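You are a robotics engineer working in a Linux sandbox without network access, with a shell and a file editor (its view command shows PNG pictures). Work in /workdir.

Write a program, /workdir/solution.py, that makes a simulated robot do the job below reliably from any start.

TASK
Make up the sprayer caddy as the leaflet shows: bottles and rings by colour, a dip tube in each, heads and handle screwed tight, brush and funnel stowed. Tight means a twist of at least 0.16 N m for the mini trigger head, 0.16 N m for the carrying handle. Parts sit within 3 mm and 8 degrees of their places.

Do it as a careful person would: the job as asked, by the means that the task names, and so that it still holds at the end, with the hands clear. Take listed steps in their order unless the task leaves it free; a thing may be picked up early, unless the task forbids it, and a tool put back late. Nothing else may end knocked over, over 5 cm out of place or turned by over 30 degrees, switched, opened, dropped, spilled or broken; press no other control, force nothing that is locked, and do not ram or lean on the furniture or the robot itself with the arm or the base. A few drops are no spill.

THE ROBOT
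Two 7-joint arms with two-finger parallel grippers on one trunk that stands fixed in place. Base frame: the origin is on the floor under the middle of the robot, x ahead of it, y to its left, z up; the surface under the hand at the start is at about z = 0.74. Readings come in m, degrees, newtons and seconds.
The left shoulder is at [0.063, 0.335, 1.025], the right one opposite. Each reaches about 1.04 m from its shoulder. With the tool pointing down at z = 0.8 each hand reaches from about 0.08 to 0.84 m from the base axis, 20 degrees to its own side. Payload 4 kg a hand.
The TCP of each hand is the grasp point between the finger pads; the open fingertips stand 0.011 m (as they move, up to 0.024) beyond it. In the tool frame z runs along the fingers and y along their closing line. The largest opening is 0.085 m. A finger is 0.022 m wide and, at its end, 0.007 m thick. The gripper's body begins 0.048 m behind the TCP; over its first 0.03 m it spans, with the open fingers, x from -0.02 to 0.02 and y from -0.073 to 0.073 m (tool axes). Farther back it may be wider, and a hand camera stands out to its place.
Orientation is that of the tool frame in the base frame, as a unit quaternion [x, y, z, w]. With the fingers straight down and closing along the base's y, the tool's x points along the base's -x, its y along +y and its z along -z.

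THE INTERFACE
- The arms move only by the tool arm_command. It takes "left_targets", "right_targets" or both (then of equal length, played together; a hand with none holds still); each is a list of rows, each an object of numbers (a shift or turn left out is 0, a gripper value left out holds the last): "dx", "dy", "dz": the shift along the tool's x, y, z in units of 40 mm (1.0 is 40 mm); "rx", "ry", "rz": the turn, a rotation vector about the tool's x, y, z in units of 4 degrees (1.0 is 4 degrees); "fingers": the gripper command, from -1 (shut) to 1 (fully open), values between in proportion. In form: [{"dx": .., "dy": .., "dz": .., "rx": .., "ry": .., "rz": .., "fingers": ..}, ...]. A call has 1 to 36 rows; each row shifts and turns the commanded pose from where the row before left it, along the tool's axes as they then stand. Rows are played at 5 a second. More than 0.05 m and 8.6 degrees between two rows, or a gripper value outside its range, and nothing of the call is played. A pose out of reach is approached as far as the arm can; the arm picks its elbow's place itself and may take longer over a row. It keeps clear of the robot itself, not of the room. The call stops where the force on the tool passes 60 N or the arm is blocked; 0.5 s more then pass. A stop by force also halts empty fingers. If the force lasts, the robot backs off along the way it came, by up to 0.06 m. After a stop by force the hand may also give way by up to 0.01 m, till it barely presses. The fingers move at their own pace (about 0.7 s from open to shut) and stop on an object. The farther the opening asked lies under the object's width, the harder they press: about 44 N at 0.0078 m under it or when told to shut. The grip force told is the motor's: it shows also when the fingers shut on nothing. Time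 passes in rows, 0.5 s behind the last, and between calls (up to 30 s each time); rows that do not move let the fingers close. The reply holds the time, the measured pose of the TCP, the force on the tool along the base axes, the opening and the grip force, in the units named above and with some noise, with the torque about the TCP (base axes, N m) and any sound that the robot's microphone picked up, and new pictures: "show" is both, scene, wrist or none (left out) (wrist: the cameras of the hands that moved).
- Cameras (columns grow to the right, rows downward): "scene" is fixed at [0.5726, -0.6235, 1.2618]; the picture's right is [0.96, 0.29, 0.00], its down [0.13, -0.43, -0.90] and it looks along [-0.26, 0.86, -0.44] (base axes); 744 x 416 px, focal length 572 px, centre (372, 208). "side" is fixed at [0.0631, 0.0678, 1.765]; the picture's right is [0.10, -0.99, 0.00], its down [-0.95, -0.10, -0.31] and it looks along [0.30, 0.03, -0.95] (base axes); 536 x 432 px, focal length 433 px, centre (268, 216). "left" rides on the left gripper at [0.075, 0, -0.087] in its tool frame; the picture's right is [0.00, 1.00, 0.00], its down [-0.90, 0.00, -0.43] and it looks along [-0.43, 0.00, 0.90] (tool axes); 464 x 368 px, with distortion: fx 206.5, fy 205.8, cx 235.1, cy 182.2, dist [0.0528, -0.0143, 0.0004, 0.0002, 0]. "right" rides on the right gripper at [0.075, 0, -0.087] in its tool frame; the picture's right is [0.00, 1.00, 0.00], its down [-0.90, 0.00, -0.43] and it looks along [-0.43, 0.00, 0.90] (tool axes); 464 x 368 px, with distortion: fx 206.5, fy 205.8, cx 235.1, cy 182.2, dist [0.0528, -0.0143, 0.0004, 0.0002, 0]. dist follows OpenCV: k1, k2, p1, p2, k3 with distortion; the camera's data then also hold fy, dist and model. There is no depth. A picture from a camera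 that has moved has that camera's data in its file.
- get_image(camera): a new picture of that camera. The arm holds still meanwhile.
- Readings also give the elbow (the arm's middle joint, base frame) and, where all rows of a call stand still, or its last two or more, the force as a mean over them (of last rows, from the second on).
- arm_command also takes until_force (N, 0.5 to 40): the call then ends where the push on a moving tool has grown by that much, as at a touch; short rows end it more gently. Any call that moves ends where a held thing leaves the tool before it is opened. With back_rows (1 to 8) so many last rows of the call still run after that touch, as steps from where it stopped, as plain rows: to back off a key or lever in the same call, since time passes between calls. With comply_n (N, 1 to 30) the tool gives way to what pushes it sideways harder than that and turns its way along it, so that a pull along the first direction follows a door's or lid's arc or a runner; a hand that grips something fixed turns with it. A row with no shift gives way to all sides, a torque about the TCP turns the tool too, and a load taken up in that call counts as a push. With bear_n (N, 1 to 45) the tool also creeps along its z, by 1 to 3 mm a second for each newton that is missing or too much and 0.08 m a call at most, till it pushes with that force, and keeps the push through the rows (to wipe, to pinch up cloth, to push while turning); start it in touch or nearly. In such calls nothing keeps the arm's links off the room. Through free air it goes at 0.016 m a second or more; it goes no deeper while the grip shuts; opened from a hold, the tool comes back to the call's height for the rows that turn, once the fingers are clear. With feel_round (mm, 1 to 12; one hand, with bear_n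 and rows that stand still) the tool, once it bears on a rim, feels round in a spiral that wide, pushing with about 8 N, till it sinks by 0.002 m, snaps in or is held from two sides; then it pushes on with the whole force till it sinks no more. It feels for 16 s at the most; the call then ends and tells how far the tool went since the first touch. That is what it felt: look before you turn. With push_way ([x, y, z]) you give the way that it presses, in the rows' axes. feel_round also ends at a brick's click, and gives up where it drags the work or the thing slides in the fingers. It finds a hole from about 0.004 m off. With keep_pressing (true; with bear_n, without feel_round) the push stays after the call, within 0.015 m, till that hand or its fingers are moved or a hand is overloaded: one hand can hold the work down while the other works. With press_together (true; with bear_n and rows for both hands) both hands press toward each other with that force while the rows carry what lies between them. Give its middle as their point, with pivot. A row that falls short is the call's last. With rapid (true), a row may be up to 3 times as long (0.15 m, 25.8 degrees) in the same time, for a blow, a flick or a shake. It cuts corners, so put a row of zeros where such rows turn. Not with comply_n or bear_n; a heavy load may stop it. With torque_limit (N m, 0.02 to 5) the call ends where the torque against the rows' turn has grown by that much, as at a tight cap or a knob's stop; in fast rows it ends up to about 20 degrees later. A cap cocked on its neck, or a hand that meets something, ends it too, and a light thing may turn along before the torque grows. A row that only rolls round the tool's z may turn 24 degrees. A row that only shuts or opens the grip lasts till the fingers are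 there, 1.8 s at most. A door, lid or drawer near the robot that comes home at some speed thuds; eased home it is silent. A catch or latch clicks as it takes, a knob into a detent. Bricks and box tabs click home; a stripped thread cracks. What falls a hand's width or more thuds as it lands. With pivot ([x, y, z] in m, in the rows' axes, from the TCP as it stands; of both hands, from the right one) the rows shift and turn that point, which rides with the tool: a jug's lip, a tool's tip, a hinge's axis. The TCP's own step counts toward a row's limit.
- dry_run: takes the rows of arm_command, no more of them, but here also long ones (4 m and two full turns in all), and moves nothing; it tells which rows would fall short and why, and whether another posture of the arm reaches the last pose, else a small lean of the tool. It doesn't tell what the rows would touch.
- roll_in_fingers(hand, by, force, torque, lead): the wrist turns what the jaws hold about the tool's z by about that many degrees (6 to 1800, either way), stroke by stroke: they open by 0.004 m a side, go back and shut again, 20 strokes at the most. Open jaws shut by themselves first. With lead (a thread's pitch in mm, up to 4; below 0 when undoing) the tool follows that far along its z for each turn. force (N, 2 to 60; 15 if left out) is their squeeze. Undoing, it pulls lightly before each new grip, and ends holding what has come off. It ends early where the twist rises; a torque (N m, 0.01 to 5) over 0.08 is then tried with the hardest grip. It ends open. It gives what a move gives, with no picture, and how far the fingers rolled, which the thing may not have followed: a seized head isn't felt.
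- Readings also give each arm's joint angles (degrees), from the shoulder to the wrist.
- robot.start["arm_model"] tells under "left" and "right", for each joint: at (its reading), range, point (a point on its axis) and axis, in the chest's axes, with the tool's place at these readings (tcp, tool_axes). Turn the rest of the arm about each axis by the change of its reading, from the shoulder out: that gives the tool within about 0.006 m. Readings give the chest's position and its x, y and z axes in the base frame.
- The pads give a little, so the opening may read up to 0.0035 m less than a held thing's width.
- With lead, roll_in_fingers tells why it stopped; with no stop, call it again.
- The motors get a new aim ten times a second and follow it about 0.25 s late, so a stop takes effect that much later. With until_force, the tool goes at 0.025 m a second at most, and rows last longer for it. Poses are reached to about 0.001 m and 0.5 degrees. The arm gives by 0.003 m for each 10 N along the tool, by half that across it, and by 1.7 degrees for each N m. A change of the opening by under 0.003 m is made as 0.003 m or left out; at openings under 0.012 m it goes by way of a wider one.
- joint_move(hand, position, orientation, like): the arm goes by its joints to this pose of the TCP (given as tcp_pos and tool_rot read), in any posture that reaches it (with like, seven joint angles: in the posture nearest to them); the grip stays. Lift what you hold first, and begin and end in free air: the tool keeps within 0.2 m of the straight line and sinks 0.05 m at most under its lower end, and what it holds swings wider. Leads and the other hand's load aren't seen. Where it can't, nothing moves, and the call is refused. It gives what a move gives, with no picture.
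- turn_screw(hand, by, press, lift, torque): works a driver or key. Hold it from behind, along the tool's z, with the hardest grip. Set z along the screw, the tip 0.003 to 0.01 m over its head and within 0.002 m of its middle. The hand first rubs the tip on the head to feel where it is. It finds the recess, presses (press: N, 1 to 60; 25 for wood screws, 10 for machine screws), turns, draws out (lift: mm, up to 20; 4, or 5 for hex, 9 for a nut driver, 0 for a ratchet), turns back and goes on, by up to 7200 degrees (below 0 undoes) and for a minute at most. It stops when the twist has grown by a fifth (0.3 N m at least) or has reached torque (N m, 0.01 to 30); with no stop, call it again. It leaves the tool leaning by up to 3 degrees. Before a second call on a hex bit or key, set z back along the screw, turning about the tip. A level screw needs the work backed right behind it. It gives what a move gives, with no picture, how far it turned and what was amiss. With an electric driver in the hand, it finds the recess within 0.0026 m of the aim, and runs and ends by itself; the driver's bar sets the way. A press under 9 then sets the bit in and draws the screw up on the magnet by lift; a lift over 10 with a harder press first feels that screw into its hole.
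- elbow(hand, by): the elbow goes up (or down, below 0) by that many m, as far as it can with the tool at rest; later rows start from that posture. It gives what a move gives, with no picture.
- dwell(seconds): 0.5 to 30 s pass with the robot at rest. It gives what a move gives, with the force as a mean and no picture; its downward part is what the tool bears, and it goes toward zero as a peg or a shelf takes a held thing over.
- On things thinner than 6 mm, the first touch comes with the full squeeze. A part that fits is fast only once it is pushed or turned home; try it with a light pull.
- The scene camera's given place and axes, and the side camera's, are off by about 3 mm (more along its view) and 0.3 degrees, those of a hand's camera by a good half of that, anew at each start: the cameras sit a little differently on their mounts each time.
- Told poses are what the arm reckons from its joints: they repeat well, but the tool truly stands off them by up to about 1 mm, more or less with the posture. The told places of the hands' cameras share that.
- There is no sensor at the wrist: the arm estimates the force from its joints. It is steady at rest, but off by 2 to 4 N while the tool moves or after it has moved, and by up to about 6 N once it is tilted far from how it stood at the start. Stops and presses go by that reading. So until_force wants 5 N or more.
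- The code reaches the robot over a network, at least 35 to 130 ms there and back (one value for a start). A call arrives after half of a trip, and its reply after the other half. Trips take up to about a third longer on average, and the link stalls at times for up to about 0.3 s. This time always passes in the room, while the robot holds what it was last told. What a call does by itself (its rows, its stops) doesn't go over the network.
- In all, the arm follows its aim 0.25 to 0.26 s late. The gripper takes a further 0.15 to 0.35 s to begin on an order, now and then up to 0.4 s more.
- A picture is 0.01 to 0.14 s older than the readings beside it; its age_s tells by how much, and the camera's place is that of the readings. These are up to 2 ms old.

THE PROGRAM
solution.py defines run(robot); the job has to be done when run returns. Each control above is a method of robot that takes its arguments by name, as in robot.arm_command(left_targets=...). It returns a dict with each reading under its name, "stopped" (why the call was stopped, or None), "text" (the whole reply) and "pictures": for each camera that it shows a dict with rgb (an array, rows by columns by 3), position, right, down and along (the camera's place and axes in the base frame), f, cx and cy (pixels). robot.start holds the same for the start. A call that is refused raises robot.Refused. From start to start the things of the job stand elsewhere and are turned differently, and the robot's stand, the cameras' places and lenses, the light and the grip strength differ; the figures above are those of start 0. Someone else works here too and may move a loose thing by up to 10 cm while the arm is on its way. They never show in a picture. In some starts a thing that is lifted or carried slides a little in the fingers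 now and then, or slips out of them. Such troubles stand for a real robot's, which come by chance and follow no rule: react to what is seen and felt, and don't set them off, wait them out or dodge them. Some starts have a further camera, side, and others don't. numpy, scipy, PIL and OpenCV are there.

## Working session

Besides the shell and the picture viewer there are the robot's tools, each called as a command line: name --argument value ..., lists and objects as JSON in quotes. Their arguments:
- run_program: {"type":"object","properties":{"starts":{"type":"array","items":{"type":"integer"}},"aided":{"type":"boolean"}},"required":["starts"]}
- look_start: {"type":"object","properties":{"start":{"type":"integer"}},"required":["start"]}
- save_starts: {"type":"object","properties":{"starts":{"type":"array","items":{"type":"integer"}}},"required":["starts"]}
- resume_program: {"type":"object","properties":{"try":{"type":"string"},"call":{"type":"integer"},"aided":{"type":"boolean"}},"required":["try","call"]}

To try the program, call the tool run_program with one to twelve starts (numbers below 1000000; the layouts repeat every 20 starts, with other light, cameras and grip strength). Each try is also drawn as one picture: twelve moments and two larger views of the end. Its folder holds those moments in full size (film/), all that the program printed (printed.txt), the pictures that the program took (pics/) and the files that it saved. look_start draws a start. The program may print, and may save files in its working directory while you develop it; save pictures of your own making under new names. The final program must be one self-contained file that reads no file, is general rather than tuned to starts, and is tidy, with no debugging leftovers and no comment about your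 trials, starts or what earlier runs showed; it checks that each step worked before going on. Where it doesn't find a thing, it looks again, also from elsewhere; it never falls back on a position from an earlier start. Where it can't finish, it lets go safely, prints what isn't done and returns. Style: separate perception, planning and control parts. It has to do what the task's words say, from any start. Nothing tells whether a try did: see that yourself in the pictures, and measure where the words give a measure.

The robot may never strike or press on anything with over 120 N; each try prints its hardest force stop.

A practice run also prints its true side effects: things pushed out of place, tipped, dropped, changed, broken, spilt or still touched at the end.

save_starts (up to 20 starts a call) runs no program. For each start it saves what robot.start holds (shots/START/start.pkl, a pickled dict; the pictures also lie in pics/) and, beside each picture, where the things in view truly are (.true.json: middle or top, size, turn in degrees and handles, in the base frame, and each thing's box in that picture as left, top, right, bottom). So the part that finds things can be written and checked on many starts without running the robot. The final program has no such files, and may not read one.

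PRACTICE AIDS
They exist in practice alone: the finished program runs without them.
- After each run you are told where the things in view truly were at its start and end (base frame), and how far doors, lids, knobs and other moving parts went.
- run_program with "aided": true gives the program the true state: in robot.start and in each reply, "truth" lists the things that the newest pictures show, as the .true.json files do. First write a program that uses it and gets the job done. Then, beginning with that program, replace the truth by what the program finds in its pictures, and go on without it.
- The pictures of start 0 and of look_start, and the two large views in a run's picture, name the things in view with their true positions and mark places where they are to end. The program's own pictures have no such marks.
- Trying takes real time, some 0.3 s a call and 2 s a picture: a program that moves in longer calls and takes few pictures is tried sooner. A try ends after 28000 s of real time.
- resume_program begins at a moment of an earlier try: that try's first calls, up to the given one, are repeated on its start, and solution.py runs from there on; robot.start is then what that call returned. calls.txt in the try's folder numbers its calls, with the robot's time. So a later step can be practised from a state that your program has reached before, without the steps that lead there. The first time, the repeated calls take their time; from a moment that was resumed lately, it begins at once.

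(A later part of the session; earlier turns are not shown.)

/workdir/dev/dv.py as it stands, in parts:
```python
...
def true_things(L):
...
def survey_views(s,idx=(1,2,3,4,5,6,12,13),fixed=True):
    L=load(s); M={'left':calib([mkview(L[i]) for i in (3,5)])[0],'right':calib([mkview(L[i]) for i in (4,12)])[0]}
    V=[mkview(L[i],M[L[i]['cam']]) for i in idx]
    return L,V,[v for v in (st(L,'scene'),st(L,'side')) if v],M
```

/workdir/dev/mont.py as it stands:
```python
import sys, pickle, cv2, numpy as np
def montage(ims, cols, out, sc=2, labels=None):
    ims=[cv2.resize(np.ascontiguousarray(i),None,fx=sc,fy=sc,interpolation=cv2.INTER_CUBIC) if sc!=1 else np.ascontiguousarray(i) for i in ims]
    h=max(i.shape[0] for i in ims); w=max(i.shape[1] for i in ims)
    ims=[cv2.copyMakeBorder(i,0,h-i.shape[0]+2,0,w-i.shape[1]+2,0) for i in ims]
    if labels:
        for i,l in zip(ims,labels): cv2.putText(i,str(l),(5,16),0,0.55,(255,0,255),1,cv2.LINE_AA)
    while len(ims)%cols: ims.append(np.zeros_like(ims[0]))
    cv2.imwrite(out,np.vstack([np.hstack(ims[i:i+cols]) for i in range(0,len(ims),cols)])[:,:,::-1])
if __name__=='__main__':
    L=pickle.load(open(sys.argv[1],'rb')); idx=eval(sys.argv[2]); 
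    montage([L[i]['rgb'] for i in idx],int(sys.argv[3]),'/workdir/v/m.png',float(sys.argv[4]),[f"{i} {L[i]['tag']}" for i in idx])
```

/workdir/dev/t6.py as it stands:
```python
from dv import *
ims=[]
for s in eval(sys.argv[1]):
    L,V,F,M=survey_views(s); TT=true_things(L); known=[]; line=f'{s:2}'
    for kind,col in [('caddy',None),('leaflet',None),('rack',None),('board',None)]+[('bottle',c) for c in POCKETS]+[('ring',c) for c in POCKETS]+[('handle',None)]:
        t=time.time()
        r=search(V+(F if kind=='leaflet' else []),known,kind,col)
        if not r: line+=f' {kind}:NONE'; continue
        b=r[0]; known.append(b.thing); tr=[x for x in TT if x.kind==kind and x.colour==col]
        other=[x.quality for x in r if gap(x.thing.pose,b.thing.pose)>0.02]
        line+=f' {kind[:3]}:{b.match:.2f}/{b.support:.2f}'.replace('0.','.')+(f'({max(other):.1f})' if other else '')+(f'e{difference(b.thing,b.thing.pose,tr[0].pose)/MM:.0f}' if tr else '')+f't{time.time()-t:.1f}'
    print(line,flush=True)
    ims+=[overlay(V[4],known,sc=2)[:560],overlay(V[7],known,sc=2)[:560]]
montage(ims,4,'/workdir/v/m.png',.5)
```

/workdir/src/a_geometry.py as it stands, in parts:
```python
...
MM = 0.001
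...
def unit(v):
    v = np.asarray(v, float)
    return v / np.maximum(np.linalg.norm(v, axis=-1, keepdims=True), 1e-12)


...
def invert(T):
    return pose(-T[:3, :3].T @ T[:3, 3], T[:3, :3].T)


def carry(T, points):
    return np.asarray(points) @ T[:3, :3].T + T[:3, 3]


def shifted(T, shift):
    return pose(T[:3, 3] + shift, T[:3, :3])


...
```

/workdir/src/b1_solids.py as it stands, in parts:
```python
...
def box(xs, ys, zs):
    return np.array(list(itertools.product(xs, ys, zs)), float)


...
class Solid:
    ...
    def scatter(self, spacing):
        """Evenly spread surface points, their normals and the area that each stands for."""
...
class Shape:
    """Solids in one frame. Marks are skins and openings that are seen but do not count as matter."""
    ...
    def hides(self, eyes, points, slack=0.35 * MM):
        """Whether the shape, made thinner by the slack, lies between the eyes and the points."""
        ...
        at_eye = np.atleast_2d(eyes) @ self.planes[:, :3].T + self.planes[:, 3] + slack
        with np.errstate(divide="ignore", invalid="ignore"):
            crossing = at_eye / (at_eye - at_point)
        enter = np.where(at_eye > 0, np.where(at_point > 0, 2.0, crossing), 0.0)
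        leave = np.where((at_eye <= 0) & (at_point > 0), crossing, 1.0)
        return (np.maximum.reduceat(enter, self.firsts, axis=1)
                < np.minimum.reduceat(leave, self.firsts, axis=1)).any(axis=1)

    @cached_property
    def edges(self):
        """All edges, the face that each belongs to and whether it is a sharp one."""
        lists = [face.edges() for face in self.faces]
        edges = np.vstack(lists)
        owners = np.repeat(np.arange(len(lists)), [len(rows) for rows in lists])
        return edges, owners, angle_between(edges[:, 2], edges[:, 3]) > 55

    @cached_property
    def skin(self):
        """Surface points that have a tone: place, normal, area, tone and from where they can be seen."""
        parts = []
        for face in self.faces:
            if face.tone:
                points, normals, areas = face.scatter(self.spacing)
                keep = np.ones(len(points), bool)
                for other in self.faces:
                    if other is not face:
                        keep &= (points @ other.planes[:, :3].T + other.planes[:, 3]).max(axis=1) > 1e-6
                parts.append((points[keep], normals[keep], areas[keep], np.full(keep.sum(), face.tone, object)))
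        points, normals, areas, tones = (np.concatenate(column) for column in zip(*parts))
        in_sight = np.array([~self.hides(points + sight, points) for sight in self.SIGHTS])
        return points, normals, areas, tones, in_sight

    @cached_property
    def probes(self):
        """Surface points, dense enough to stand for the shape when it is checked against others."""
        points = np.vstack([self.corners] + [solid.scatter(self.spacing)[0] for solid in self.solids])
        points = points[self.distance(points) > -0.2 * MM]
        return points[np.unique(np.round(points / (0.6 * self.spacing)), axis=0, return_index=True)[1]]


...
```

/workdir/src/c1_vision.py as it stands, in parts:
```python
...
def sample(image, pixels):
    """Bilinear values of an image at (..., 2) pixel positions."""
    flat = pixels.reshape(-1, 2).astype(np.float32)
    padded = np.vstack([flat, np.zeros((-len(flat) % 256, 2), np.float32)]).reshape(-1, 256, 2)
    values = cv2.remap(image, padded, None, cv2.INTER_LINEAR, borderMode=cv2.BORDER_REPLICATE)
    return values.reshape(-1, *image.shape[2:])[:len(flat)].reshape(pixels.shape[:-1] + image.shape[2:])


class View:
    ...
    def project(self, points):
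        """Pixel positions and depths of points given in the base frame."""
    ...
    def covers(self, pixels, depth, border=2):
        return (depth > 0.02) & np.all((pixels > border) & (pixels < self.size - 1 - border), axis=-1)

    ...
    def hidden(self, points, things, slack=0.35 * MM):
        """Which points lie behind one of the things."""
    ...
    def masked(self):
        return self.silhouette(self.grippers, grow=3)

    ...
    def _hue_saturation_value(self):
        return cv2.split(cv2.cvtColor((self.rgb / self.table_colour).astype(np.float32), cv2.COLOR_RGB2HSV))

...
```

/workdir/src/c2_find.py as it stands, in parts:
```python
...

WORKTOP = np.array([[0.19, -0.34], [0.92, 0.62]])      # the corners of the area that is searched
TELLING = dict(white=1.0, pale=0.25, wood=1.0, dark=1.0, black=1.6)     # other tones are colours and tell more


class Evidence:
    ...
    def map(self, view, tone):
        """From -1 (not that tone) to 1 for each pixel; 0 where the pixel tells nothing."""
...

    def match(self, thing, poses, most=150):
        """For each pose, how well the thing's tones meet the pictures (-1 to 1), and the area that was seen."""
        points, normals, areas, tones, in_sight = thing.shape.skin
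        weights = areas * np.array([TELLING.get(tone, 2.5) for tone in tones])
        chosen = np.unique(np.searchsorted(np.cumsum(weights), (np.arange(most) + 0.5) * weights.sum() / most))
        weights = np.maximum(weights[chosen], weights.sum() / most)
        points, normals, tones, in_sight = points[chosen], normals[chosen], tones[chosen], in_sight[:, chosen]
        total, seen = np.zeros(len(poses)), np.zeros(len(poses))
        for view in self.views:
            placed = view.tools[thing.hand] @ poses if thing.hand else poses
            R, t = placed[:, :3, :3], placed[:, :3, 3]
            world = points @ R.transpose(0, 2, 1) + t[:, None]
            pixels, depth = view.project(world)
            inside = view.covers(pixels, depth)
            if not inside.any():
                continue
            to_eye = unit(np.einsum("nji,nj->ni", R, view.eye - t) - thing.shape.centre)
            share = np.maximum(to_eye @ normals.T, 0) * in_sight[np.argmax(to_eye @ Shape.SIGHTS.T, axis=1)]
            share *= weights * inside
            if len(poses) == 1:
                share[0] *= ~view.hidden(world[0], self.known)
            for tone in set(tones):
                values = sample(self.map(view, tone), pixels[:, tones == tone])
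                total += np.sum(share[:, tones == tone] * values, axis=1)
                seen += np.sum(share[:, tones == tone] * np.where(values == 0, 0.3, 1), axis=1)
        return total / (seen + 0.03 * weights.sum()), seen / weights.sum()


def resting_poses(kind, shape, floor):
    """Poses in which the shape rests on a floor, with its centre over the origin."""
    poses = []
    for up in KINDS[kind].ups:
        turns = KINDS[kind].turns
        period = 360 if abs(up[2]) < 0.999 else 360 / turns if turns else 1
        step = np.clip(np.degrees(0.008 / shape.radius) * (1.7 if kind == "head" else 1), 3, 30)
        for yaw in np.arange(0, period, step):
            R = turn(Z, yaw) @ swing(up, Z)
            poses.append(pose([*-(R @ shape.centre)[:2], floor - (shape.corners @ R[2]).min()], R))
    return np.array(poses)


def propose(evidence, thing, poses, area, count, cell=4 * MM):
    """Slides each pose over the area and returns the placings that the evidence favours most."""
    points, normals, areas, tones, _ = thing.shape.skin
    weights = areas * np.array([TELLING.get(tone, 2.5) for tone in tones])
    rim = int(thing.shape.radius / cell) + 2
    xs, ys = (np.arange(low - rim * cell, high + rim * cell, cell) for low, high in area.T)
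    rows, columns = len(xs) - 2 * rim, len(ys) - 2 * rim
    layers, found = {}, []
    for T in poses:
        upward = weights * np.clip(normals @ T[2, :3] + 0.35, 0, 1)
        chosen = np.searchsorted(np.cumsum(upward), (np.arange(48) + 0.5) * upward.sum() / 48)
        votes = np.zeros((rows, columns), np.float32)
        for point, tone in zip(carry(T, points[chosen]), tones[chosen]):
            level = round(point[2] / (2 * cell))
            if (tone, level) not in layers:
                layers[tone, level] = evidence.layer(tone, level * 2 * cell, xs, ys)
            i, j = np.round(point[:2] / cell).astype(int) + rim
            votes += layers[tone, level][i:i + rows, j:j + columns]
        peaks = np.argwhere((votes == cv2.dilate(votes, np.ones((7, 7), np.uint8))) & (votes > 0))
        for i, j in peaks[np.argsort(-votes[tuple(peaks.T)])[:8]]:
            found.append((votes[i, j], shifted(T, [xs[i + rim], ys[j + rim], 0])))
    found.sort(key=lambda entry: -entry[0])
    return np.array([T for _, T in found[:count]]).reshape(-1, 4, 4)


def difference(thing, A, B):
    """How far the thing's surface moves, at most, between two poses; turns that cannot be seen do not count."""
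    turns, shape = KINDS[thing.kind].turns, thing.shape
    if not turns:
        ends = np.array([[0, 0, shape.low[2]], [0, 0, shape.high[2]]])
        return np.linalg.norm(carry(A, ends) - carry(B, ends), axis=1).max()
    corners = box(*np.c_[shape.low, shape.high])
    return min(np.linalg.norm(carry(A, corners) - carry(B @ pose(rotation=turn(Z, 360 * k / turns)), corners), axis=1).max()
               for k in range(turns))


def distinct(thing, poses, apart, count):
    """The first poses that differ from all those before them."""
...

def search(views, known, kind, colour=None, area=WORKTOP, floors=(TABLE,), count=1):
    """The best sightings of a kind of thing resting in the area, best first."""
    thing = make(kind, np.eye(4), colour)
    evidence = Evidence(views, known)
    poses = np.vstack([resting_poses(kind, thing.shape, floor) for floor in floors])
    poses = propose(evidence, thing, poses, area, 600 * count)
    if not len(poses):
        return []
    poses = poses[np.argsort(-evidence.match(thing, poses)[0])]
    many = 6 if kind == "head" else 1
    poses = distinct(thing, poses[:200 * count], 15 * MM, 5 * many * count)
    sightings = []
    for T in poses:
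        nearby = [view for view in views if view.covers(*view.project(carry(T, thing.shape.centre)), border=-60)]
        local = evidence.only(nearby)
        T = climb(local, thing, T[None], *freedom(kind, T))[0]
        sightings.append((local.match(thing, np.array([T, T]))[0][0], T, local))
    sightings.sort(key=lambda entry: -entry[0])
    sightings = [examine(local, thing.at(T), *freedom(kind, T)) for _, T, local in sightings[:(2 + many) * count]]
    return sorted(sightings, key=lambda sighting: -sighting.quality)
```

View /workdir/v/m.png

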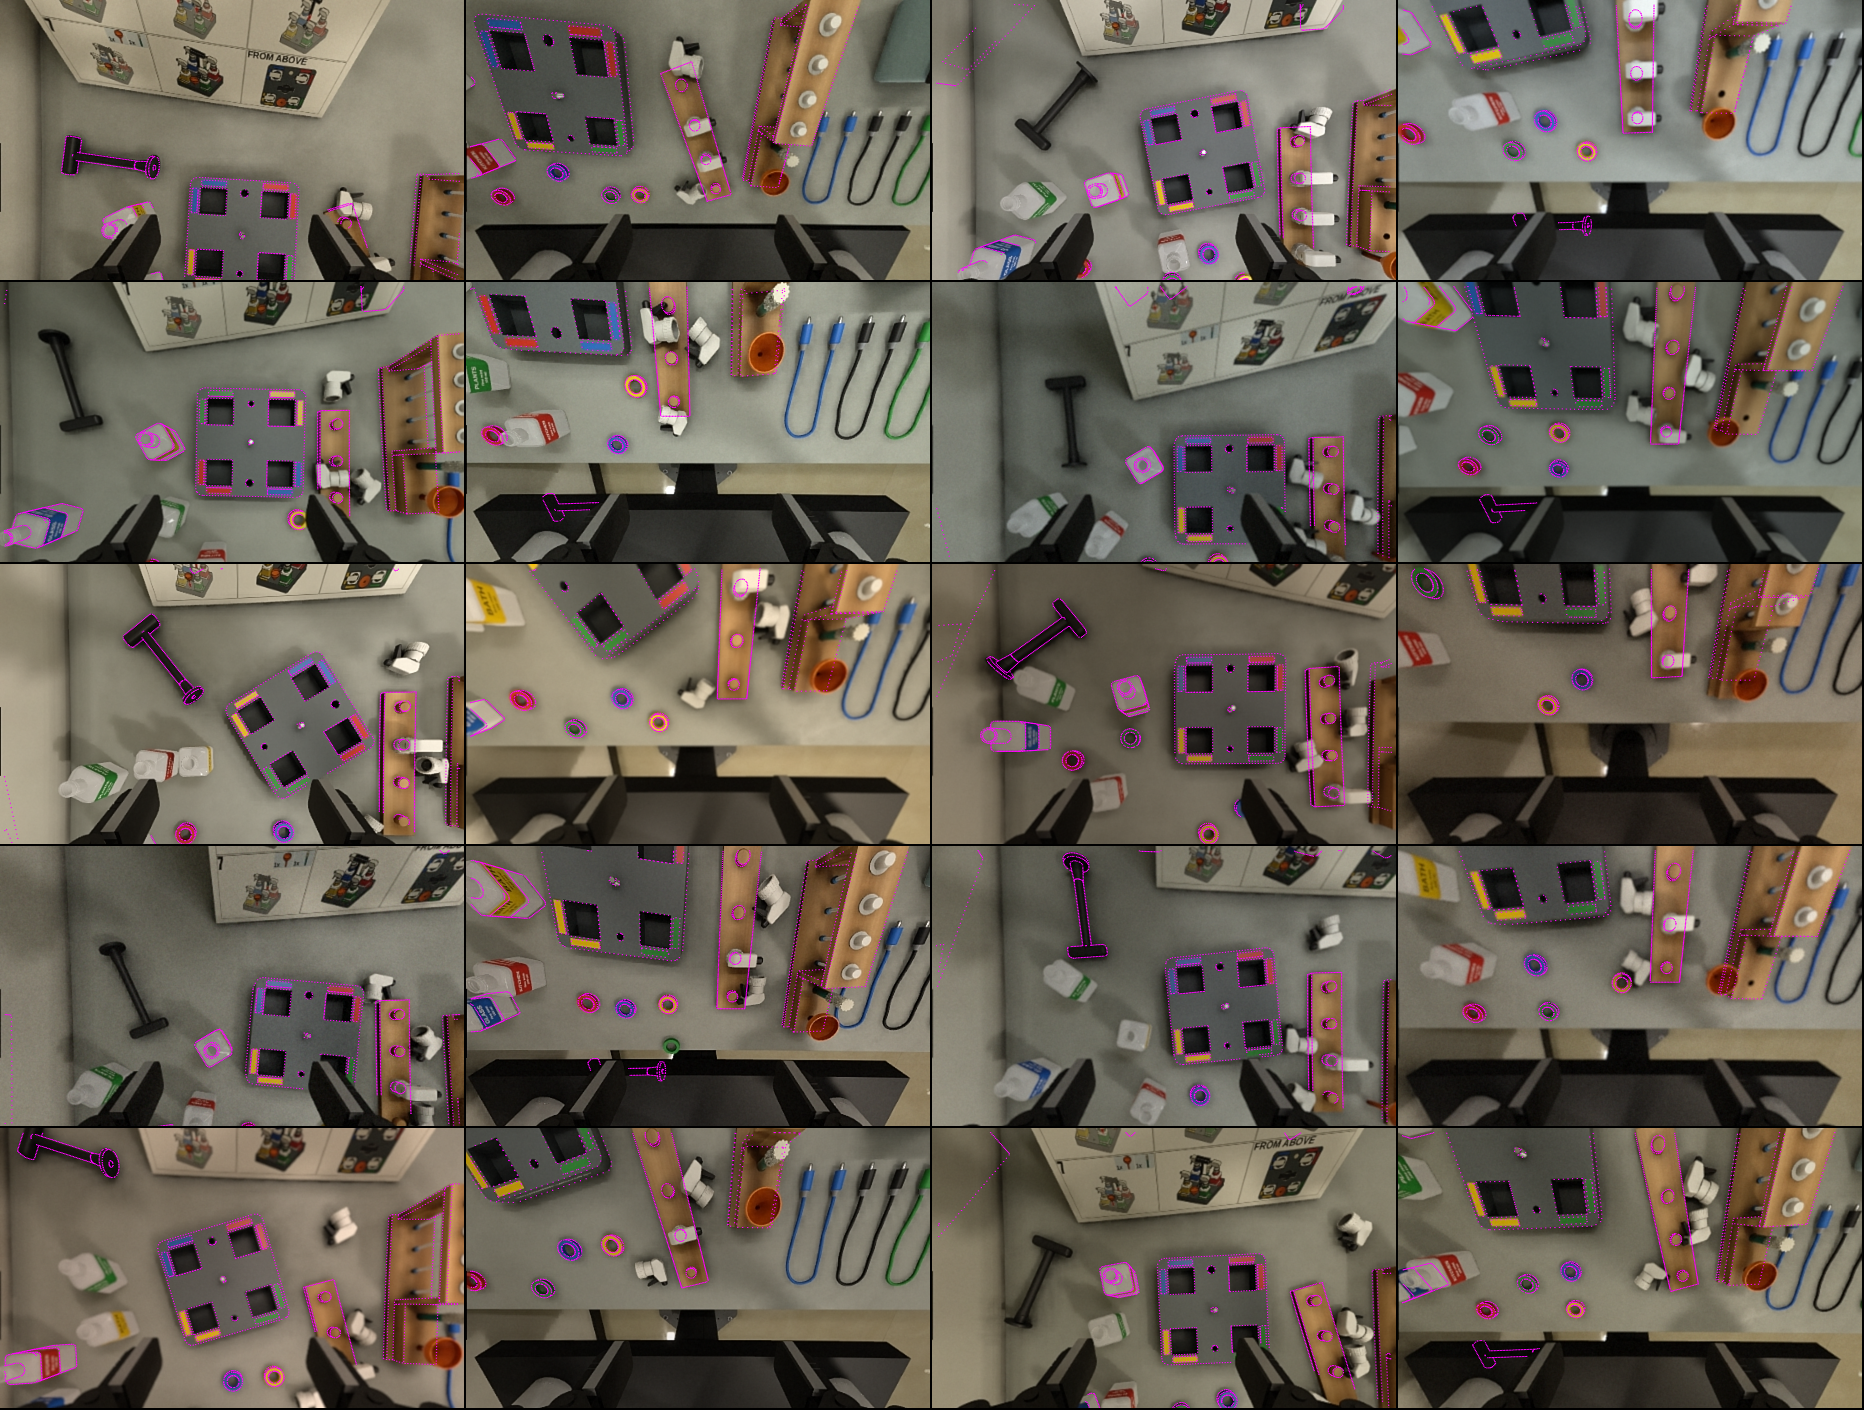

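```bash
cd /workdir; python - <<'E'
s=open('/workdir/src/b1_solids.py').read()
i=s.index('    @cached_property\n    def skin'); j=s.index('    @cached_property\n    def probes')
s=s[:i]+'''    @cached_property
    def skin(self):
        """For each tone: points, and the area that each shows to each direction of sight.

        Points with a negative area lie just outside the outline, where the tone should have ended.
        """
        surfaces = {}
        for face in self.faces:
            points, normals, areas = face.scatter(self.spacing)
            keep = np.full(len(points), face.tone is not None)
            for other in self.faces:
                if other is not face:
                    keep &= (points @ other.planes[:, :3].T + other.planes[:, 3]).max(axis=1) > 1e-6
            if keep.any():
                surfaces.setdefault(face.tone, []).append(np.c_[points, normals, areas][keep])
        skin = {}
        for tone, rows in surfaces.items():
            rows = np.vstack(rows)
            rows = rows[::max(1, round(len(rows) / (30 + 100 / len(surfaces))))] * [1, 1, 1, 1, 1, 1, 0] + np.r_[[0] * 6, 1]
            points, normals = rows[:, :3], rows[:, 3:6]
            shown = np.array([np.maximum(normals @ sight, 0) * ~self.hides(points + sight, points) for sight in self.SIGHTS])
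            halo = points[::2] + normals[::2] * (1.5 * MM + 0.08 * self.radius)
            beside = np.array([~self.hides(halo + sight, halo - sight, -1 * MM) for sight in self.SIGHTS])
            beside = beside * (shown.sum(axis=1) / (beside.sum(axis=1) + 3))[:, None]
            used = beside.any(axis=0)
            skin[tone] = np.vstack([points, halo[used]]), np.hstack([shown, -beside[:, used]]) / shown.sum(axis=1).max()
        return skin

'''+s[j:]
s=s.replace('''            rows = rows[::max(1, round(len(rows) / (30 + 100 / len(surfaces))))] * [1, 1, 1, 1, 1, 1, 0] + np.r_[[0] * 6, 1]
            points, normals = rows[:, :3], rows[:, 3:6]
''','''            count = min(len(rows), int(20 + 100 / len(surfaces)))
            rows = rows[np.searchsorted(np.cumsum(rows[:, 6]), (np.arange(count) + 0.5) * rows[:, 6].sum() / count)]
            points, normals = rows[:, :3], rows[:, 3:6]
''')
open('/workdir/src/b1_solids.py','w').write(s)
s=open('/workdir/src/c2_find.py').read()
i=s.index('    def match(self'); j=s.index('def resting_poses')
s=s[:i]+'''    def match(self, thing, poses):
        """For each pose, how well the thing's tones meet the pictures (-1 to 1), and how much of it was seen."""
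        skin = thing.shape.skin
        total, seen = np.zeros((2, len(skin), len(poses)))
        for view in self.views:
            placed = view.tools[thing.hand] @ poses if thing.hand else poses
            R, t = placed[:, :3, :3], placed[:, :3, 3]
            sight = np.argmax((np.einsum("nji,nj->ni", R, view.eye - t) - thing.shape.centre) @ Shape.SIGHTS.T, axis=1)
            for k, (tone, (points, areas)) in enumerate(skin.items()):
                world = points @ R.transpose(0, 2, 1) + t[:, None]
                pixels, depth = view.project(world)
                share = areas[sight] * view.covers(pixels, depth)
                if not share.any():
                    continue
                if len(poses) == 1:
                    share[0] *= ~view.hidden(world[0], self.known)
                values = sample(self.map(view, tone), pixels)
                total[k] += np.sum(share * np.where(share > 0, values, np.maximum(values, 0)), axis=1)
                seen[k] += np.sum(np.maximum(share, 0) * np.where(values == 0, 0.3, 1), axis=1)
        return all_of(total / (seen + 0.2)), seen.mean(axis=0)


def all_of(scores):
    """Joins the scores of several tones so that none of them may be missing."""
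    return 0.6 * np.mean(scores, axis=0) + 0.4 * np.min(scores, axis=0)


'''+s[j:]
i=s.index('def propose'); j=s.index('def difference')
s=s[:i]+'''def propose(evidence, thing, poses, area, count):
    """Slides each pose over the area and returns the placings that the evidence favours most."""
    cell = np.clip(thing.shape.radius / 20, 4 * MM, 10 * MM)
    rim = int(1.1 * thing.shape.radius / cell) + 3
    xs, ys = (np.arange(low - rim * cell, high + rim * cell, cell) for low, high in area.T)
    rows, columns = len(xs) - 2 * rim, len(ys) - 2 * rim
    layers, found = {}, []
    for T in poses:
        from_above = Shape.SIGHTS @ T[2, :3] > 0.75
        votes = np.zeros((len(thing.shape.skin), rows, columns), np.float32)
        for k, (tone, (points, areas)) in enumerate(thing.shape.skin.items()):
            weights = areas[from_above].mean(axis=0)
            count_here = 10 + 50 // len(votes)
            marks = (np.arange(count_here) + 0.5) * np.abs(weights).sum() / count_here
            chosen = np.searchsorted(np.cumsum(np.abs(weights)), marks)
            for point, inside in zip(carry(T, points[chosen]), weights[chosen] > 0):
                level = round(max(point[2], TABLE) / (2 * cell))
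                if (tone, level) not in layers:
                    layer = evidence.layer(tone, level * 2 * cell, xs, ys)
                    layers[tone, level] = {True: layer, False: -np.maximum(layer, 0)}
                i, j = np.round(point[:2] / cell).astype(int) + rim
                votes[k] += layers[tone, level][inside][i:i + rows, j:j + columns]
            votes[k] /= max(1, np.sum(weights[chosen] > 0))
        votes = all_of(votes)
        peaks = np.argwhere((votes == cv2.dilate(votes, np.ones((7, 7), np.uint8))) & (votes > -0.4) & (votes != 0))
        for i, j in peaks[np.argsort(-votes[tuple(peaks.T)])[:8]]:
            found.append((votes[i, j], shifted(T, [xs[i + rim], ys[j + rim], 0])))
    found.sort(key=lambda entry: -entry[0])
    return np.array([T for _, T in found[:count]]).reshape(-1, 4, 4)


'''+s[j:]
s=s.replace('''WORKTOP = np.array([[0.19, -0.34], [0.92, 0.62]])      # the corners of the area that is searched
TELLING = dict(white=1.0, pale=0.25, wood=1.0, dark=1.0, black=1.6)     # other tones are colours and tell more

''','''def table_profile(views, xs, ys):
    """Each view's log colours on a grid over the table top; NaN where the view does not show it."""
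    points = box(xs, ys, [TABLE])
    grids = []
    for view in views:
        pixels, depth = view.project(points)
        colours = np.log(sample(cv2.GaussianBlur(view.rgb.astype(np.float32), (0, 0), 0.8), pixels) + 12)
        colours[~view.covers(pixels, depth) | (sample(view.masked.astype(np.float32), pixels) > 0)] = np.nan
        grids.append(colours.reshape(len(xs), len(ys), 3))
    return np.array(grids)


def typical(samples):
    """For each row, the median of its valid samples, or 0 where there are too few."""
    return np.array([np.median(row[np.isfinite(row)]) if np.isfinite(row).sum() > 25 else 0.0 for row in samples])


def find_front_edge(views):
    """The x of the table's edge next to the robot: a step that all views show at the same place."""
    xs = np.arange(0.16, 0.40, 0.002)
    grids = table_profile(views, xs, np.arange(-0.3, 0.42, 0.006))
    steps = np.linalg.norm(grids[:, 3:] - grids[:, :-3], axis=3)
    return xs[np.argmax(typical(steps.transpose(1, 0, 2).reshape(len(xs) - 3, -1))) + 1] + 0.001


def find_wall(views):
    """The y of the wall on the left, from the dark line at its foot; None if no such line shows."""
    ys = np.arange(0.36, 0.76, 0.002)
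    grids = table_profile(views, np.arange(0.3, 0.85, 0.005), ys).mean(axis=3)
    valleys = np.minimum(grids[..., 16:], grids[..., :-16]) - grids[..., 8:-8]
    depths = typical(valleys.reshape(-1, len(ys) - 16).T)
    return ys[np.argmax(depths) + 8] if depths.max() > 0.025 else None

''')
s=s.replace("area=WORKTOP, floors=(TABLE,), count=1):","area=None, floors=(TABLE,), count=1):")
s=s.replace("poses = distinct(thing, poses[:200 * count], 15 * MM, 5 * many * count)","poses = distinct(thing, poses[:200 * count], max(15 * MM, 0.2 * thing.shape.radius), 5 * many * count)")
s=s.replace('''    poses = propose(evidence''','''    if kind == "leaflet":
        poses = poses[poses[:, 0, 0] > 0.75]
    poses = propose(evidence''')
open('/workdir/src/c2_find.py','w').write(s)
s=open('/workdir/dev/t6.py').read()
s=s.replace("line=f'{s:2}'","xe=find_front_edge(V); yw=find_wall(V); line=f'{s:2} {xe:.3f} {yw}'[:14]; A=np.array([[xe-.01,-.32],[.92,yw or .6]])")
s=s.replace("known,kind,col)","known,kind,col,np.array([[.6,-.15],[1.0,.45]]) if kind=='leaflet' else A)")
open('/workdir/dev/t6.py','w').write(s)
E
cd dev; export OMP_NUM_THREADS=1 OPENBLAS_NUM_THREADS=1; sed -i '1a import os; os.environ["OMP_NUM_THREADS"]=os.environ["OPENBLAS_NUM_THREADS"]="1"' dv.py; (python t6.py "range(1,20,2)" > o1.txt; cp ../v/m.png ../v/m2.png) & sleep 15; python t6.py "range(0,20,2)"; wait; cat o1.txt
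```

```text
 0 0.173 0.534 cad:.44/.71(0.1)e2t1.0 lea:.12/.51(0.2)t0.6 rac:.30/.71t0.7 boa:.17/.62(0.3)t0.5 bot:.16/.62(0.0)e2t1.3 bot:.31/.54(0.0)e2t1.3 bot:.29/.66(0.0)e0t1.3 bot:.33/.65(0.0)e2t1.3 rin:.18/.84e0t0.2 rin:.42/.87e1t0.2 rin:.30/.78e0t0.2 rin:.72/.87(0.1)e1t0.3 han:.70/.59(0.4)t1.4
 2 0.201 0.534 cad:.39/.74(0.3)e1t0.7 lea:-.00/.41(0.0)t0.4 rac:.41/.72(0.4)t0.6 boa:.16/.55(0.4)t0.4 bot:.05/.27(0.2)e597t1.2 bot:.43/.65(0.0)e1t1.2 bot:.07/.56(0.0)e1t1.2 bot:.28/.67(0.0)e1t1.2 rin:.38/.82e2t0.1 rin:.66/.81e2t0.2 rin:.63/.86e2t0.1 rin:.71/.84(0.0)e1t0.3 han:.62/.76(0.5)t1.3
 4 0.203 0.588 cad:.32/.79(0.3)e2t0.7 lea:-.07/.34(0.0)t0.4 rac:.35/.74t0.6 boa:.37/.70t0.5 bot:-.01/.10(0.0)e561t1.2 bot:.40/.60(0.2)e1t1.3 bot:.06/.61(0.2)e1t1.3 bot:.01/.31(0.1)e969t1.2 rin:.61/.85(-0.0)e1t0.2 rin:.81/.84e0t0.2 rin:.70/.89e1t0.1 rin:.73/.89(0.1)e0t0.3 han:.70/.78(0.4)t1.3
 6 0.201 0.488 cad:.50/.57(0.1)e2t0.7 lea:-.06/.47(0.1)t0.5 rac:.39/.79(0.4)t0.6 boa:.53/.64(0.5)t0.5 bot:.12/.69(0.1)e481t1.2 bot:.34/.50(0.1)e1t1.2 bot:.17/.53(0.1)e1t1.2 bot:.22/.64(0.1)e2t1.3 rin:.53/.77e1t0.1 rin:.70/.69e1t0.1 rin:.64/.72e1t0.1 rin:.54/.69(0.1)e0t0.2 han:.74/.72(0.4)t1.3
 8 0.201 0.486 cad:.44/.70(0.2)e2t0.7 lea:-.01/.62(0.0)t0.5 rac:.23/.78(0.5)t0.6 boa:.60/.66(0.5)t0.5 bot:.00/.19(0.0)e635t1.1 bot:.15/.55(0.1)e1t1.2 bot:.02/.12(0.0)e518t1.1 bot:.31/.64(0.0)e1t1.2 rin:.38/.78e1t0.1 rin:.66/.78e1t0.1 rin:.67/.84e0t0.1 rin:.72/.80(-0.0)e1t0.2 han:.66/.81(0.4)t1.2
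10 0.201 0.486 cad:.48/.71(0.2)e1t0.7 lea:-.04/.46(0.2)t0.4 rac:.28/.79(0.5)t0.6 boa:.55/.63(0.4)t0.4 bot:.08/.50(0.2)e361t1.2 bot:.41/.57(0.1)e1t1.2 bot:.20/.57(0.1)e1t1.3 bot:.32/.68(0.1)e1t1.2 rin:.66/.86e1t0.1 rin:.73/.83e0t0.1 rin:.84/.87e1t0.1 rin:.77/.87(-0.0)e1t0.2 han:.57/.67t1.3
12 0.201 0.486 cad:.42/.71(0.2)e1t0.7 lea:.08/.48(0.2)t0.4 rac:.32/.85(0.4)t0.6 boa:.57/.62(0.4)t0.5 bot:.07/.19(0.1)e733t1.2 bot:.35/.59(0.0)e2t1.2 bot:.13/.60(0.0)e1t1.3 bot:.37/.66(0.0)e1t1.3 rin:.11/.70e1t0.1 rin:.59/.75e1t0.2 rin:.52/.79e1t0.2 rin:.68/.77(0.1)e1t0.2 han:.59/.75(0.4)t1.3
14 0.201 0.486 cad:.50/.63(0.1)e1t0.7 lea:.14/.13(0.1)t0.4 rac:.40/.80(0.4)t0.6 boa:.60/.67t0.4 bot:-.07/.46(0.2)e577t1.2 bot:.07/.35(0.2)e494t1.2 bot:.02/.26(0.2)e693t1.2 bot:.04/.23(0.1)e533t1.2 rin:.45/.70e0t0.1 rin:.50/.71(-0.0)e0t0.2 rin:.69/.79e1t0.1 rin:.63/.69(0.1)e0t0.2 han:.32/.31(0.3)t1.3
16 0.201 0.586 cad:.44/.59(0.2)e2t0.7 lea:.10/.46(0.1)t0.5 rac:.44/.71(0.4)t0.7 boa:.62/.71t0.5 bot:-.03/.16(0.0)e806t1.2 bot:.28/.52(0.0)e1t1.2 bot:.13/.62(0.0)e0t1.2 bot:.17/.62(0.0)e1t1.2 rin:.44/.82e1t0.1 rin:.77/.85e2t0.2 rin:.72/.80e1t0.1 rin:.73/.86(0.0)e1t0.3 han:.68/.70(0.5)t1.2
18 0.205 0.488 cad:.50/.73(0.2)e2t0.6 lea:-.01/.47(0.2)t0.4 rac:.34/.88(0.5)t0.5 boa:.67/.74t0.4 bot:.02/.60(0.0)e2t1.2 bot:.30/.56(0.0)e2t1.2 bot:.13/.60(0.0)e2t1.2 bot:.27/.63(0.0)e3t1.2 rin:.38/.78e3t0.1 rin:.53/.82e3t0.1 rin:.45/.81e3t0.1 rin:.71/.84(-0.0)e3t0.2 han:.75/.74(0.4)t1.3
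 1 0.201 0.586 cad:.15/.59(0.2)e2t0.9 lea:-.00/.26(0.0)t0.4 rac:.38/.68(0.4)t0.6 boa:.17/.61(0.4)t0.4 bot:-.09/.43(0.1)e636t1.2 bot:.19/.57(0.0)e2t1.2 bot:.02/.03(0.0)e719t1.2 bot:.31/.58(0.0)e2t1.2 rin:.52/.75e1t0.2 rin:.60/.68e1t0.2 rin:.60/.67e1t0.2 rin:.65/.78(0.1)e0t0.3 han:.63/.67(0.4)t1.3
 3 0.201 0.538 cad:.50/.62(0.3)e1t0.6 lea:-.06/.52(0.1)t0.4 rac:.37/.62(0.5)t0.6 boa:.47/.57(0.4)t0.4 bot:.13/.62(0.2)e2t1.2 bot:.50/.67(0.2)e1t1.2 bot:.04/.27(0.1)e490t1.2 bot:.23/.64(0.1)e2t1.2 rin:.66/.77e1t0.1 rin:.71/.77e1t0.1 rin:.74/.83e1t0.1 rin:.70/.83(0.1)e0t0.3 han:.70/.78(0.5)t1.2
 5 0.203 0.484 cad:.38/.61(0.1)e2t0.7 lea:-.10/.58(0.1)t0.5 rac:.36/.80(0.5)t0.6 boa:.52/.60t0.4 bot:.03/.40(0.2)e431t1.2 bot:.30/.55(0.0)e4t1.2 bot:.16/.53(0.0)e2t1.2 bot:.37/.62(0.0)e2t1.2 rin:.49/.74e3t0.1 rin:.44/.67e3t0.2 rin:.60/.79e3t0.1 rin:.59/.69(0.0)e3t0.2 han:.67/.64(0.4)t1.2
 7 0.201 0.488 cad:.51/.57(0.2)e1t0.7 lea:.03/.57(0.2)t0.4 rac:.31/.74(0.4)t0.6 boa:.45/.55(0.4)t0.4 bot:.04/.12(0.0)e608t1.2 bot:.39/.60(0.0)e1t1.2 bot:.20/.65(0.0)e2t1.2 bot:.33/.59(0.0)e2t1.2 rin:.63/.72e1t0.2 rin:.76/.69e1t0.2 rin:.66/.82e1t0.1 rin:.73/.77(0.0)e1t0.2 han:.63/.75t1.3
 9 0.201 0.486 cad:.45/.70(0.2)e1t0.7 lea:-.02/.57(0.1)t0.5 rac:.39/.89(0.4)t0.6 boa:.68/.76t0.4 bot:.14/.19(0.2)e708t1.2 bot:.03/.05(0.0)e388t1.2 bot:-.04/.09(0.0)e598t1.2 bot:.02/.01(0.0)e631t1.2 rin:-.15/.80e1t0.1 rin:.39/.85(-0.1)e2t0.3 rin:.70/.78(-0.0)e1t0.2 rin:.72/.87(0.1)e1t0.2 han:.69/.80(0.5)t1.3
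11 0.203 0.486 cad:.36/.63(0.2)e2t0.7 lea:-.01/.54(0.2)t0.4 rac:.37/.80(0.5)t0.6 boa:.35/.57(0.3)t0.4 bot:.06/.29(0.2)e477t1.2 bot:.45/.60(0.0)e1t1.1 bot:.16/.62(0.0)e2t1.2 bot:-.02/.08(0.0)e512t1.1 rin:.60/.68(-0.1)e1t0.2 rin:.68/.74e1t0.1 rin:.63/.78e1t0.1 rin:.70/.72(0.0)e2t0.3 han:.62/.73(0.4)t1.3
13 0.203 0.486 cad:.33/.82(0.3)e2t0.6 lea:.06/.56(0.2)t0.5 rac:.30/.84(0.5)t0.6 boa:.58/.71(0.4)t0.4 bot:.08/.69(0.0)e1t1.1 bot:.37/.67(0.0)e1t1.2 bot:.21/.65(0.0)e1t1.2 bot:.30/.68(0.0)e1t1.2 rin:.51/.88e1t0.1 rin:.80/.87e1t0.2 rin:.73/.91e1t0.1 rin:.74/.89(-0.0)e1t0.2 han:.62/.82(0.5)t1.3
15 0.201 0.486 cad:.53/.67(0.1)e1t0.7 lea:-.05/.55(0.2)t0.5 rac:.29/.78(0.5)t0.6 boa:.65/.66t0.5 bot:.09/.29(0.1)e572t1.2 bot:.38/.67(0.0)e1t1.2 bot:.23/.71(0.0)e1t1.2 bot:.18/.64(0.0)e1t1.2 rin:.70/.87e1t0.1 rin:.55/.81e1t0.1 rin:.51/.85e1t0.2 rin:.55/.85(0.0)e1t0.3 han:.56/.75(0.5)t1.3
17 0.201 0.486 cad:.54/.72(0.0)e1t0.7 lea:-.02/.46(0.2)t0.4 rac:.29/.79(0.4)t0.6 boa:.55/.67t0.5 bot:.14/.71(0.4)e459t1.2 bot:.10/.63(0.2)e374t1.2 bot:.09/.64(0.1)e427t1.2 bot:.04/.48(0.2)e550t1.2 rin:.66/.90(0.1)e0t0.2 rin:.77/.83(0.1)e0t0.2 rin:.34/.71(-0.0)e1t0.3 rin:.84/.89(0.0)e1t0.3 han:.50/.83(0.6)t1.3
19 0.203 0.586 cad:.54/.75(0.1)e1t0.7 lea:.09/.31(0.2)t0.4 rac:.50/.77t0.7 boa:.24/.66(0.4)t0.5 bot:.11/.18(0.1)e710t1.2 bot:-.06/.36(0.1)e288t1.2 bot:.02/.18(0.1)e685t1.2 bot:.02/.05(0.0)e542t1.2 rin:.62/.94e1t0.1 rin:.68/.88(0.0)e1t0.2 rin:.74/.92e0t0.1 rin:.72/.91(0.0)e1t0.3 han:.69/.87(0.4)t1.3
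```

View /workdir/v/m.png

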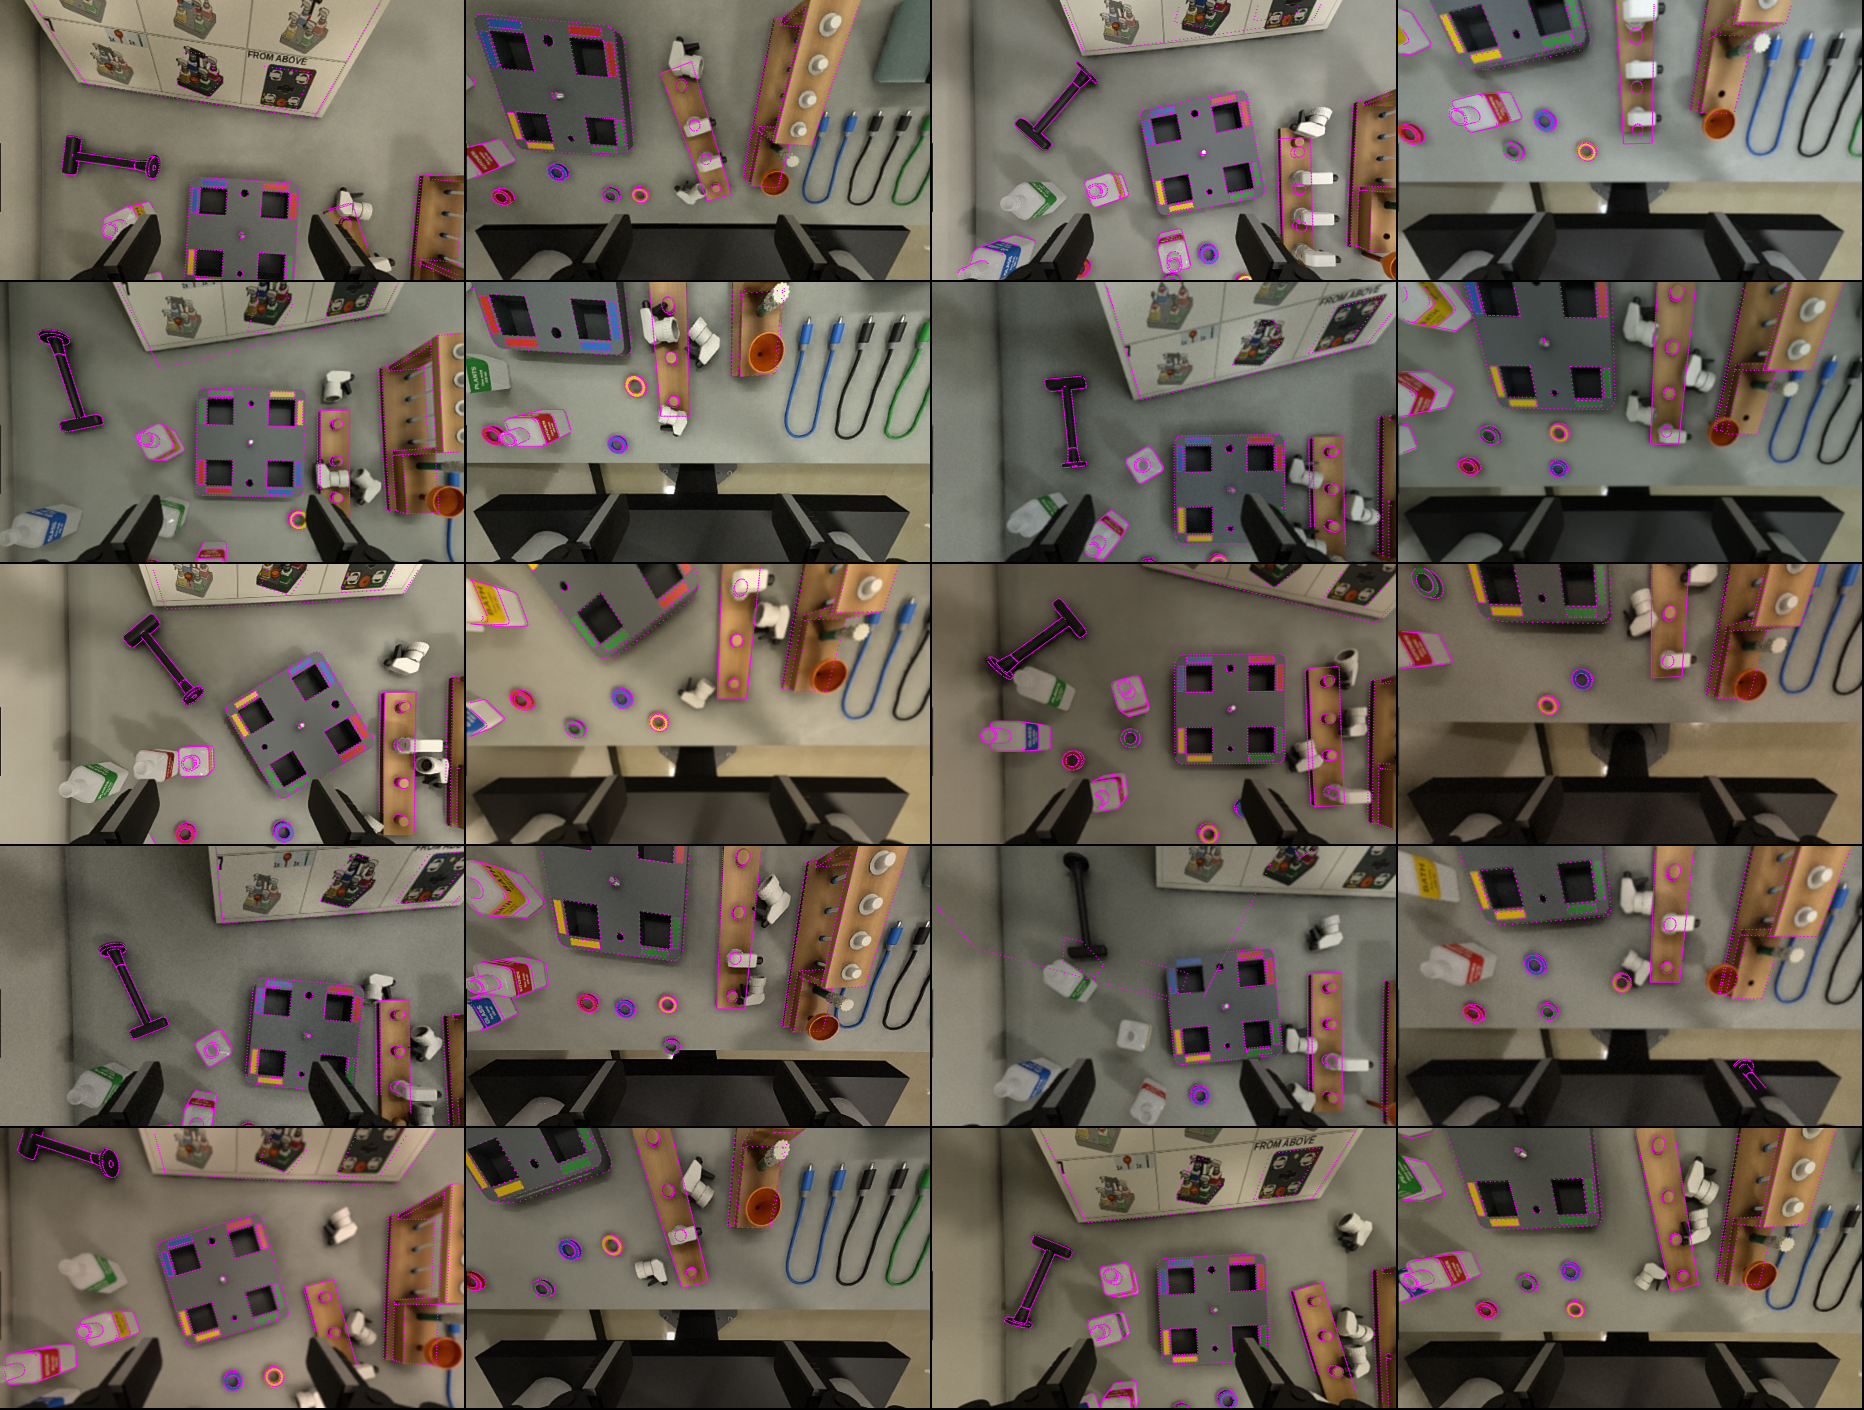

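```bash
cd /workdir/dev; cat > t0.py <<'E'
from dv import *
from collections import defaultdict
D=defaultdict(list)
for s in range(20):
    L,V,F,M=survey_views(s,(1,3,6,9,13,16,18)); TT=true_things(L)
    for v in V:
        hsv=np.dstack(v._hue_saturation_value())
        for t in TT:
            for tone,(p,a) in t.shape.skin.items():
                e=unit(carry(invert(t.pose),v.eye)-t.shape.centre); w=a[np.argmax(Shape.SIGHTS@e)]
                P=carry(t.pose,p[w>0.3*w.max()]); px,d=v.project(P); k=v.covers(px,d)
                if k.sum()<3: continue
                k[k]=~v.hidden(P[k],[o for o in TT if o is not t]+v.grippers)
                if k.sum()<3: continue
                px=np.round(px[k]).astype(int); c=hsv[px[:,1],px[:,0]]; c[:,0]=np.where(c[:,0]>320,c[:,0]-360,c[:,0])
                D[t.kind,tone].append(np.r_[np.median(c,0),(v.tone(tone)[px[:,1],px[:,0]]/255).mean()])
for k,v in sorted(D.items()):
    v=np.array(v); print(k,len(v),*[np.percentile(v[:,i],(3,20,50,80,97)).round(0 if i==0 else 2) for i in range(4)])
E
python t0.py
```

```text
('bottle', 'blue') 62 [221. 222. 224. 227. 234.] [0.06 0.3  0.44 0.51 0.78] [0.67 0.85 0.94 1.03 1.15] [0.   0.37 0.7  0.79 0.84]
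('bottle', 'green') 45 [ 99. 116. 122. 125. 128.] [0.05 0.21 0.32 0.45 0.58] [0.51 0.64 0.77 0.85 0.95] [0.   0.23 0.49 0.66 0.71]
('bottle', 'red') 84 [1. 3. 4. 6. 9.] [0.16 0.42 0.52 0.62 0.73] [0.68 0.75 0.96 1.07 1.18] [0.14 0.46 0.63 0.74 0.81]
('bottle', 'white') 313 [108. 243. 249. 256. 269.] [0.02 0.03 0.04 0.05 0.06] [0.96 1.11 1.22 1.31 1.42] [0.19 0.55 0.8  0.92 1.  ]
('bottle', 'yellow') 63 [37. 44. 46. 47. 48.] [0.42 0.65 0.83 0.89 0.93] [0.65 0.78 0.98 1.16 1.28] [0.13 0.66 0.8  0.85 0.93]
('brush', 'teal') 60 [25. 29. 33. 42. 54.] [0.38 0.5  0.54 0.59 0.78] [0.25 0.39 0.49 0.6  1.18] [0.   0.   0.01 0.11 0.2 ]
('brush', 'white') 32 [  8.  19.  23.  28. 227.] [0.01 0.02 0.04 0.05 0.06] [1.38 1.61 1.71 1.77 1.81] [0.74 0.92 0.98 1.   1.  ]
('caddy', 'blue') 67 [217. 219. 220. 222. 224.] [0.4  0.5  0.61 0.71 0.75] [1.18 1.24 1.31 1.43 1.53] [0.65 0.79 0.9  0.99 1.  ]
('caddy', 'dark') 138 [160. 198. 209. 217. 224.] [0.06 0.1  0.13 0.17 0.24] [0.08 0.15 0.23 0.31 0.43] [0.59 0.72 0.84 0.91 1.  ]
('caddy', 'green') 89 [126. 128. 130. 132. 134.] [0.33 0.41 0.47 0.54 0.58] [0.81 0.89 0.98 1.08 1.21] [0.5  0.64 0.75 0.85 0.99]
('caddy', 'red') 66 [-3. -1.  1.  4.  5.] [0.35 0.47 0.55 0.64 0.79] [1.02 1.15 1.28 1.47 1.62] [0.22 0.53 0.73 0.84 0.91]
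('caddy', 'yellow') 108 [46. 47. 48. 49. 50.] [0.51 0.6  0.67 0.76 0.86] [1.28 1.44 1.55 1.64 1.84] [0.59 0.73 0.81 0.93 1.  ]
('funnel', 'orange') 67 [16. 19. 20. 22. 31.] [0.46 0.73 0.87 0.92 0.97] [0.54 0.7  0.89 0.98 1.05] [0.09 0.55 0.71 0.77 0.87]
('ring', 'blue') 116 [218. 219. 220. 222. 224.] [0.34 0.58 0.65 0.72 0.77] [0.79 1.09 1.19 1.28 1.39] [0.51 0.82 0.9  0.95 0.99]
('ring', 'green') 100 [121. 124. 126. 128. 130.] [0.28 0.41 0.48 0.55 0.59] [0.66 0.81 0.89 0.97 1.12] [0.37 0.65 0.81 0.88 0.94]
('ring', 'red') 89 [3. 4. 4. 5. 6.] [0.38 0.63 0.7  0.74 0.8 ] [0.67 1.   1.1  1.17 1.3 ] [0.4  0.77 0.87 0.92 0.97]
('ring', 'yellow') 118 [45. 47. 47. 48. 49.] [0.47 0.64 0.72 0.78 0.87] [0.86 1.15 1.35 1.46 1.61] [0.58 0.81 0.89 0.94 0.99]
('tube', 'blue') 127 [ 24.  27.  30.  32. 143.] [0.22 0.32 0.41 0.54 0.64] [0.22 0.33 0.6  0.75 1.38] [0.   0.   0.   0.13 0.23]
('tube', 'white') 119 [22. 28. 29. 31. 70.] [0.09 0.17 0.33 0.39 0.45] [0.72 1.06 1.14 1.24 1.38] [0.   0.05 0.16 0.22 0.28]
```

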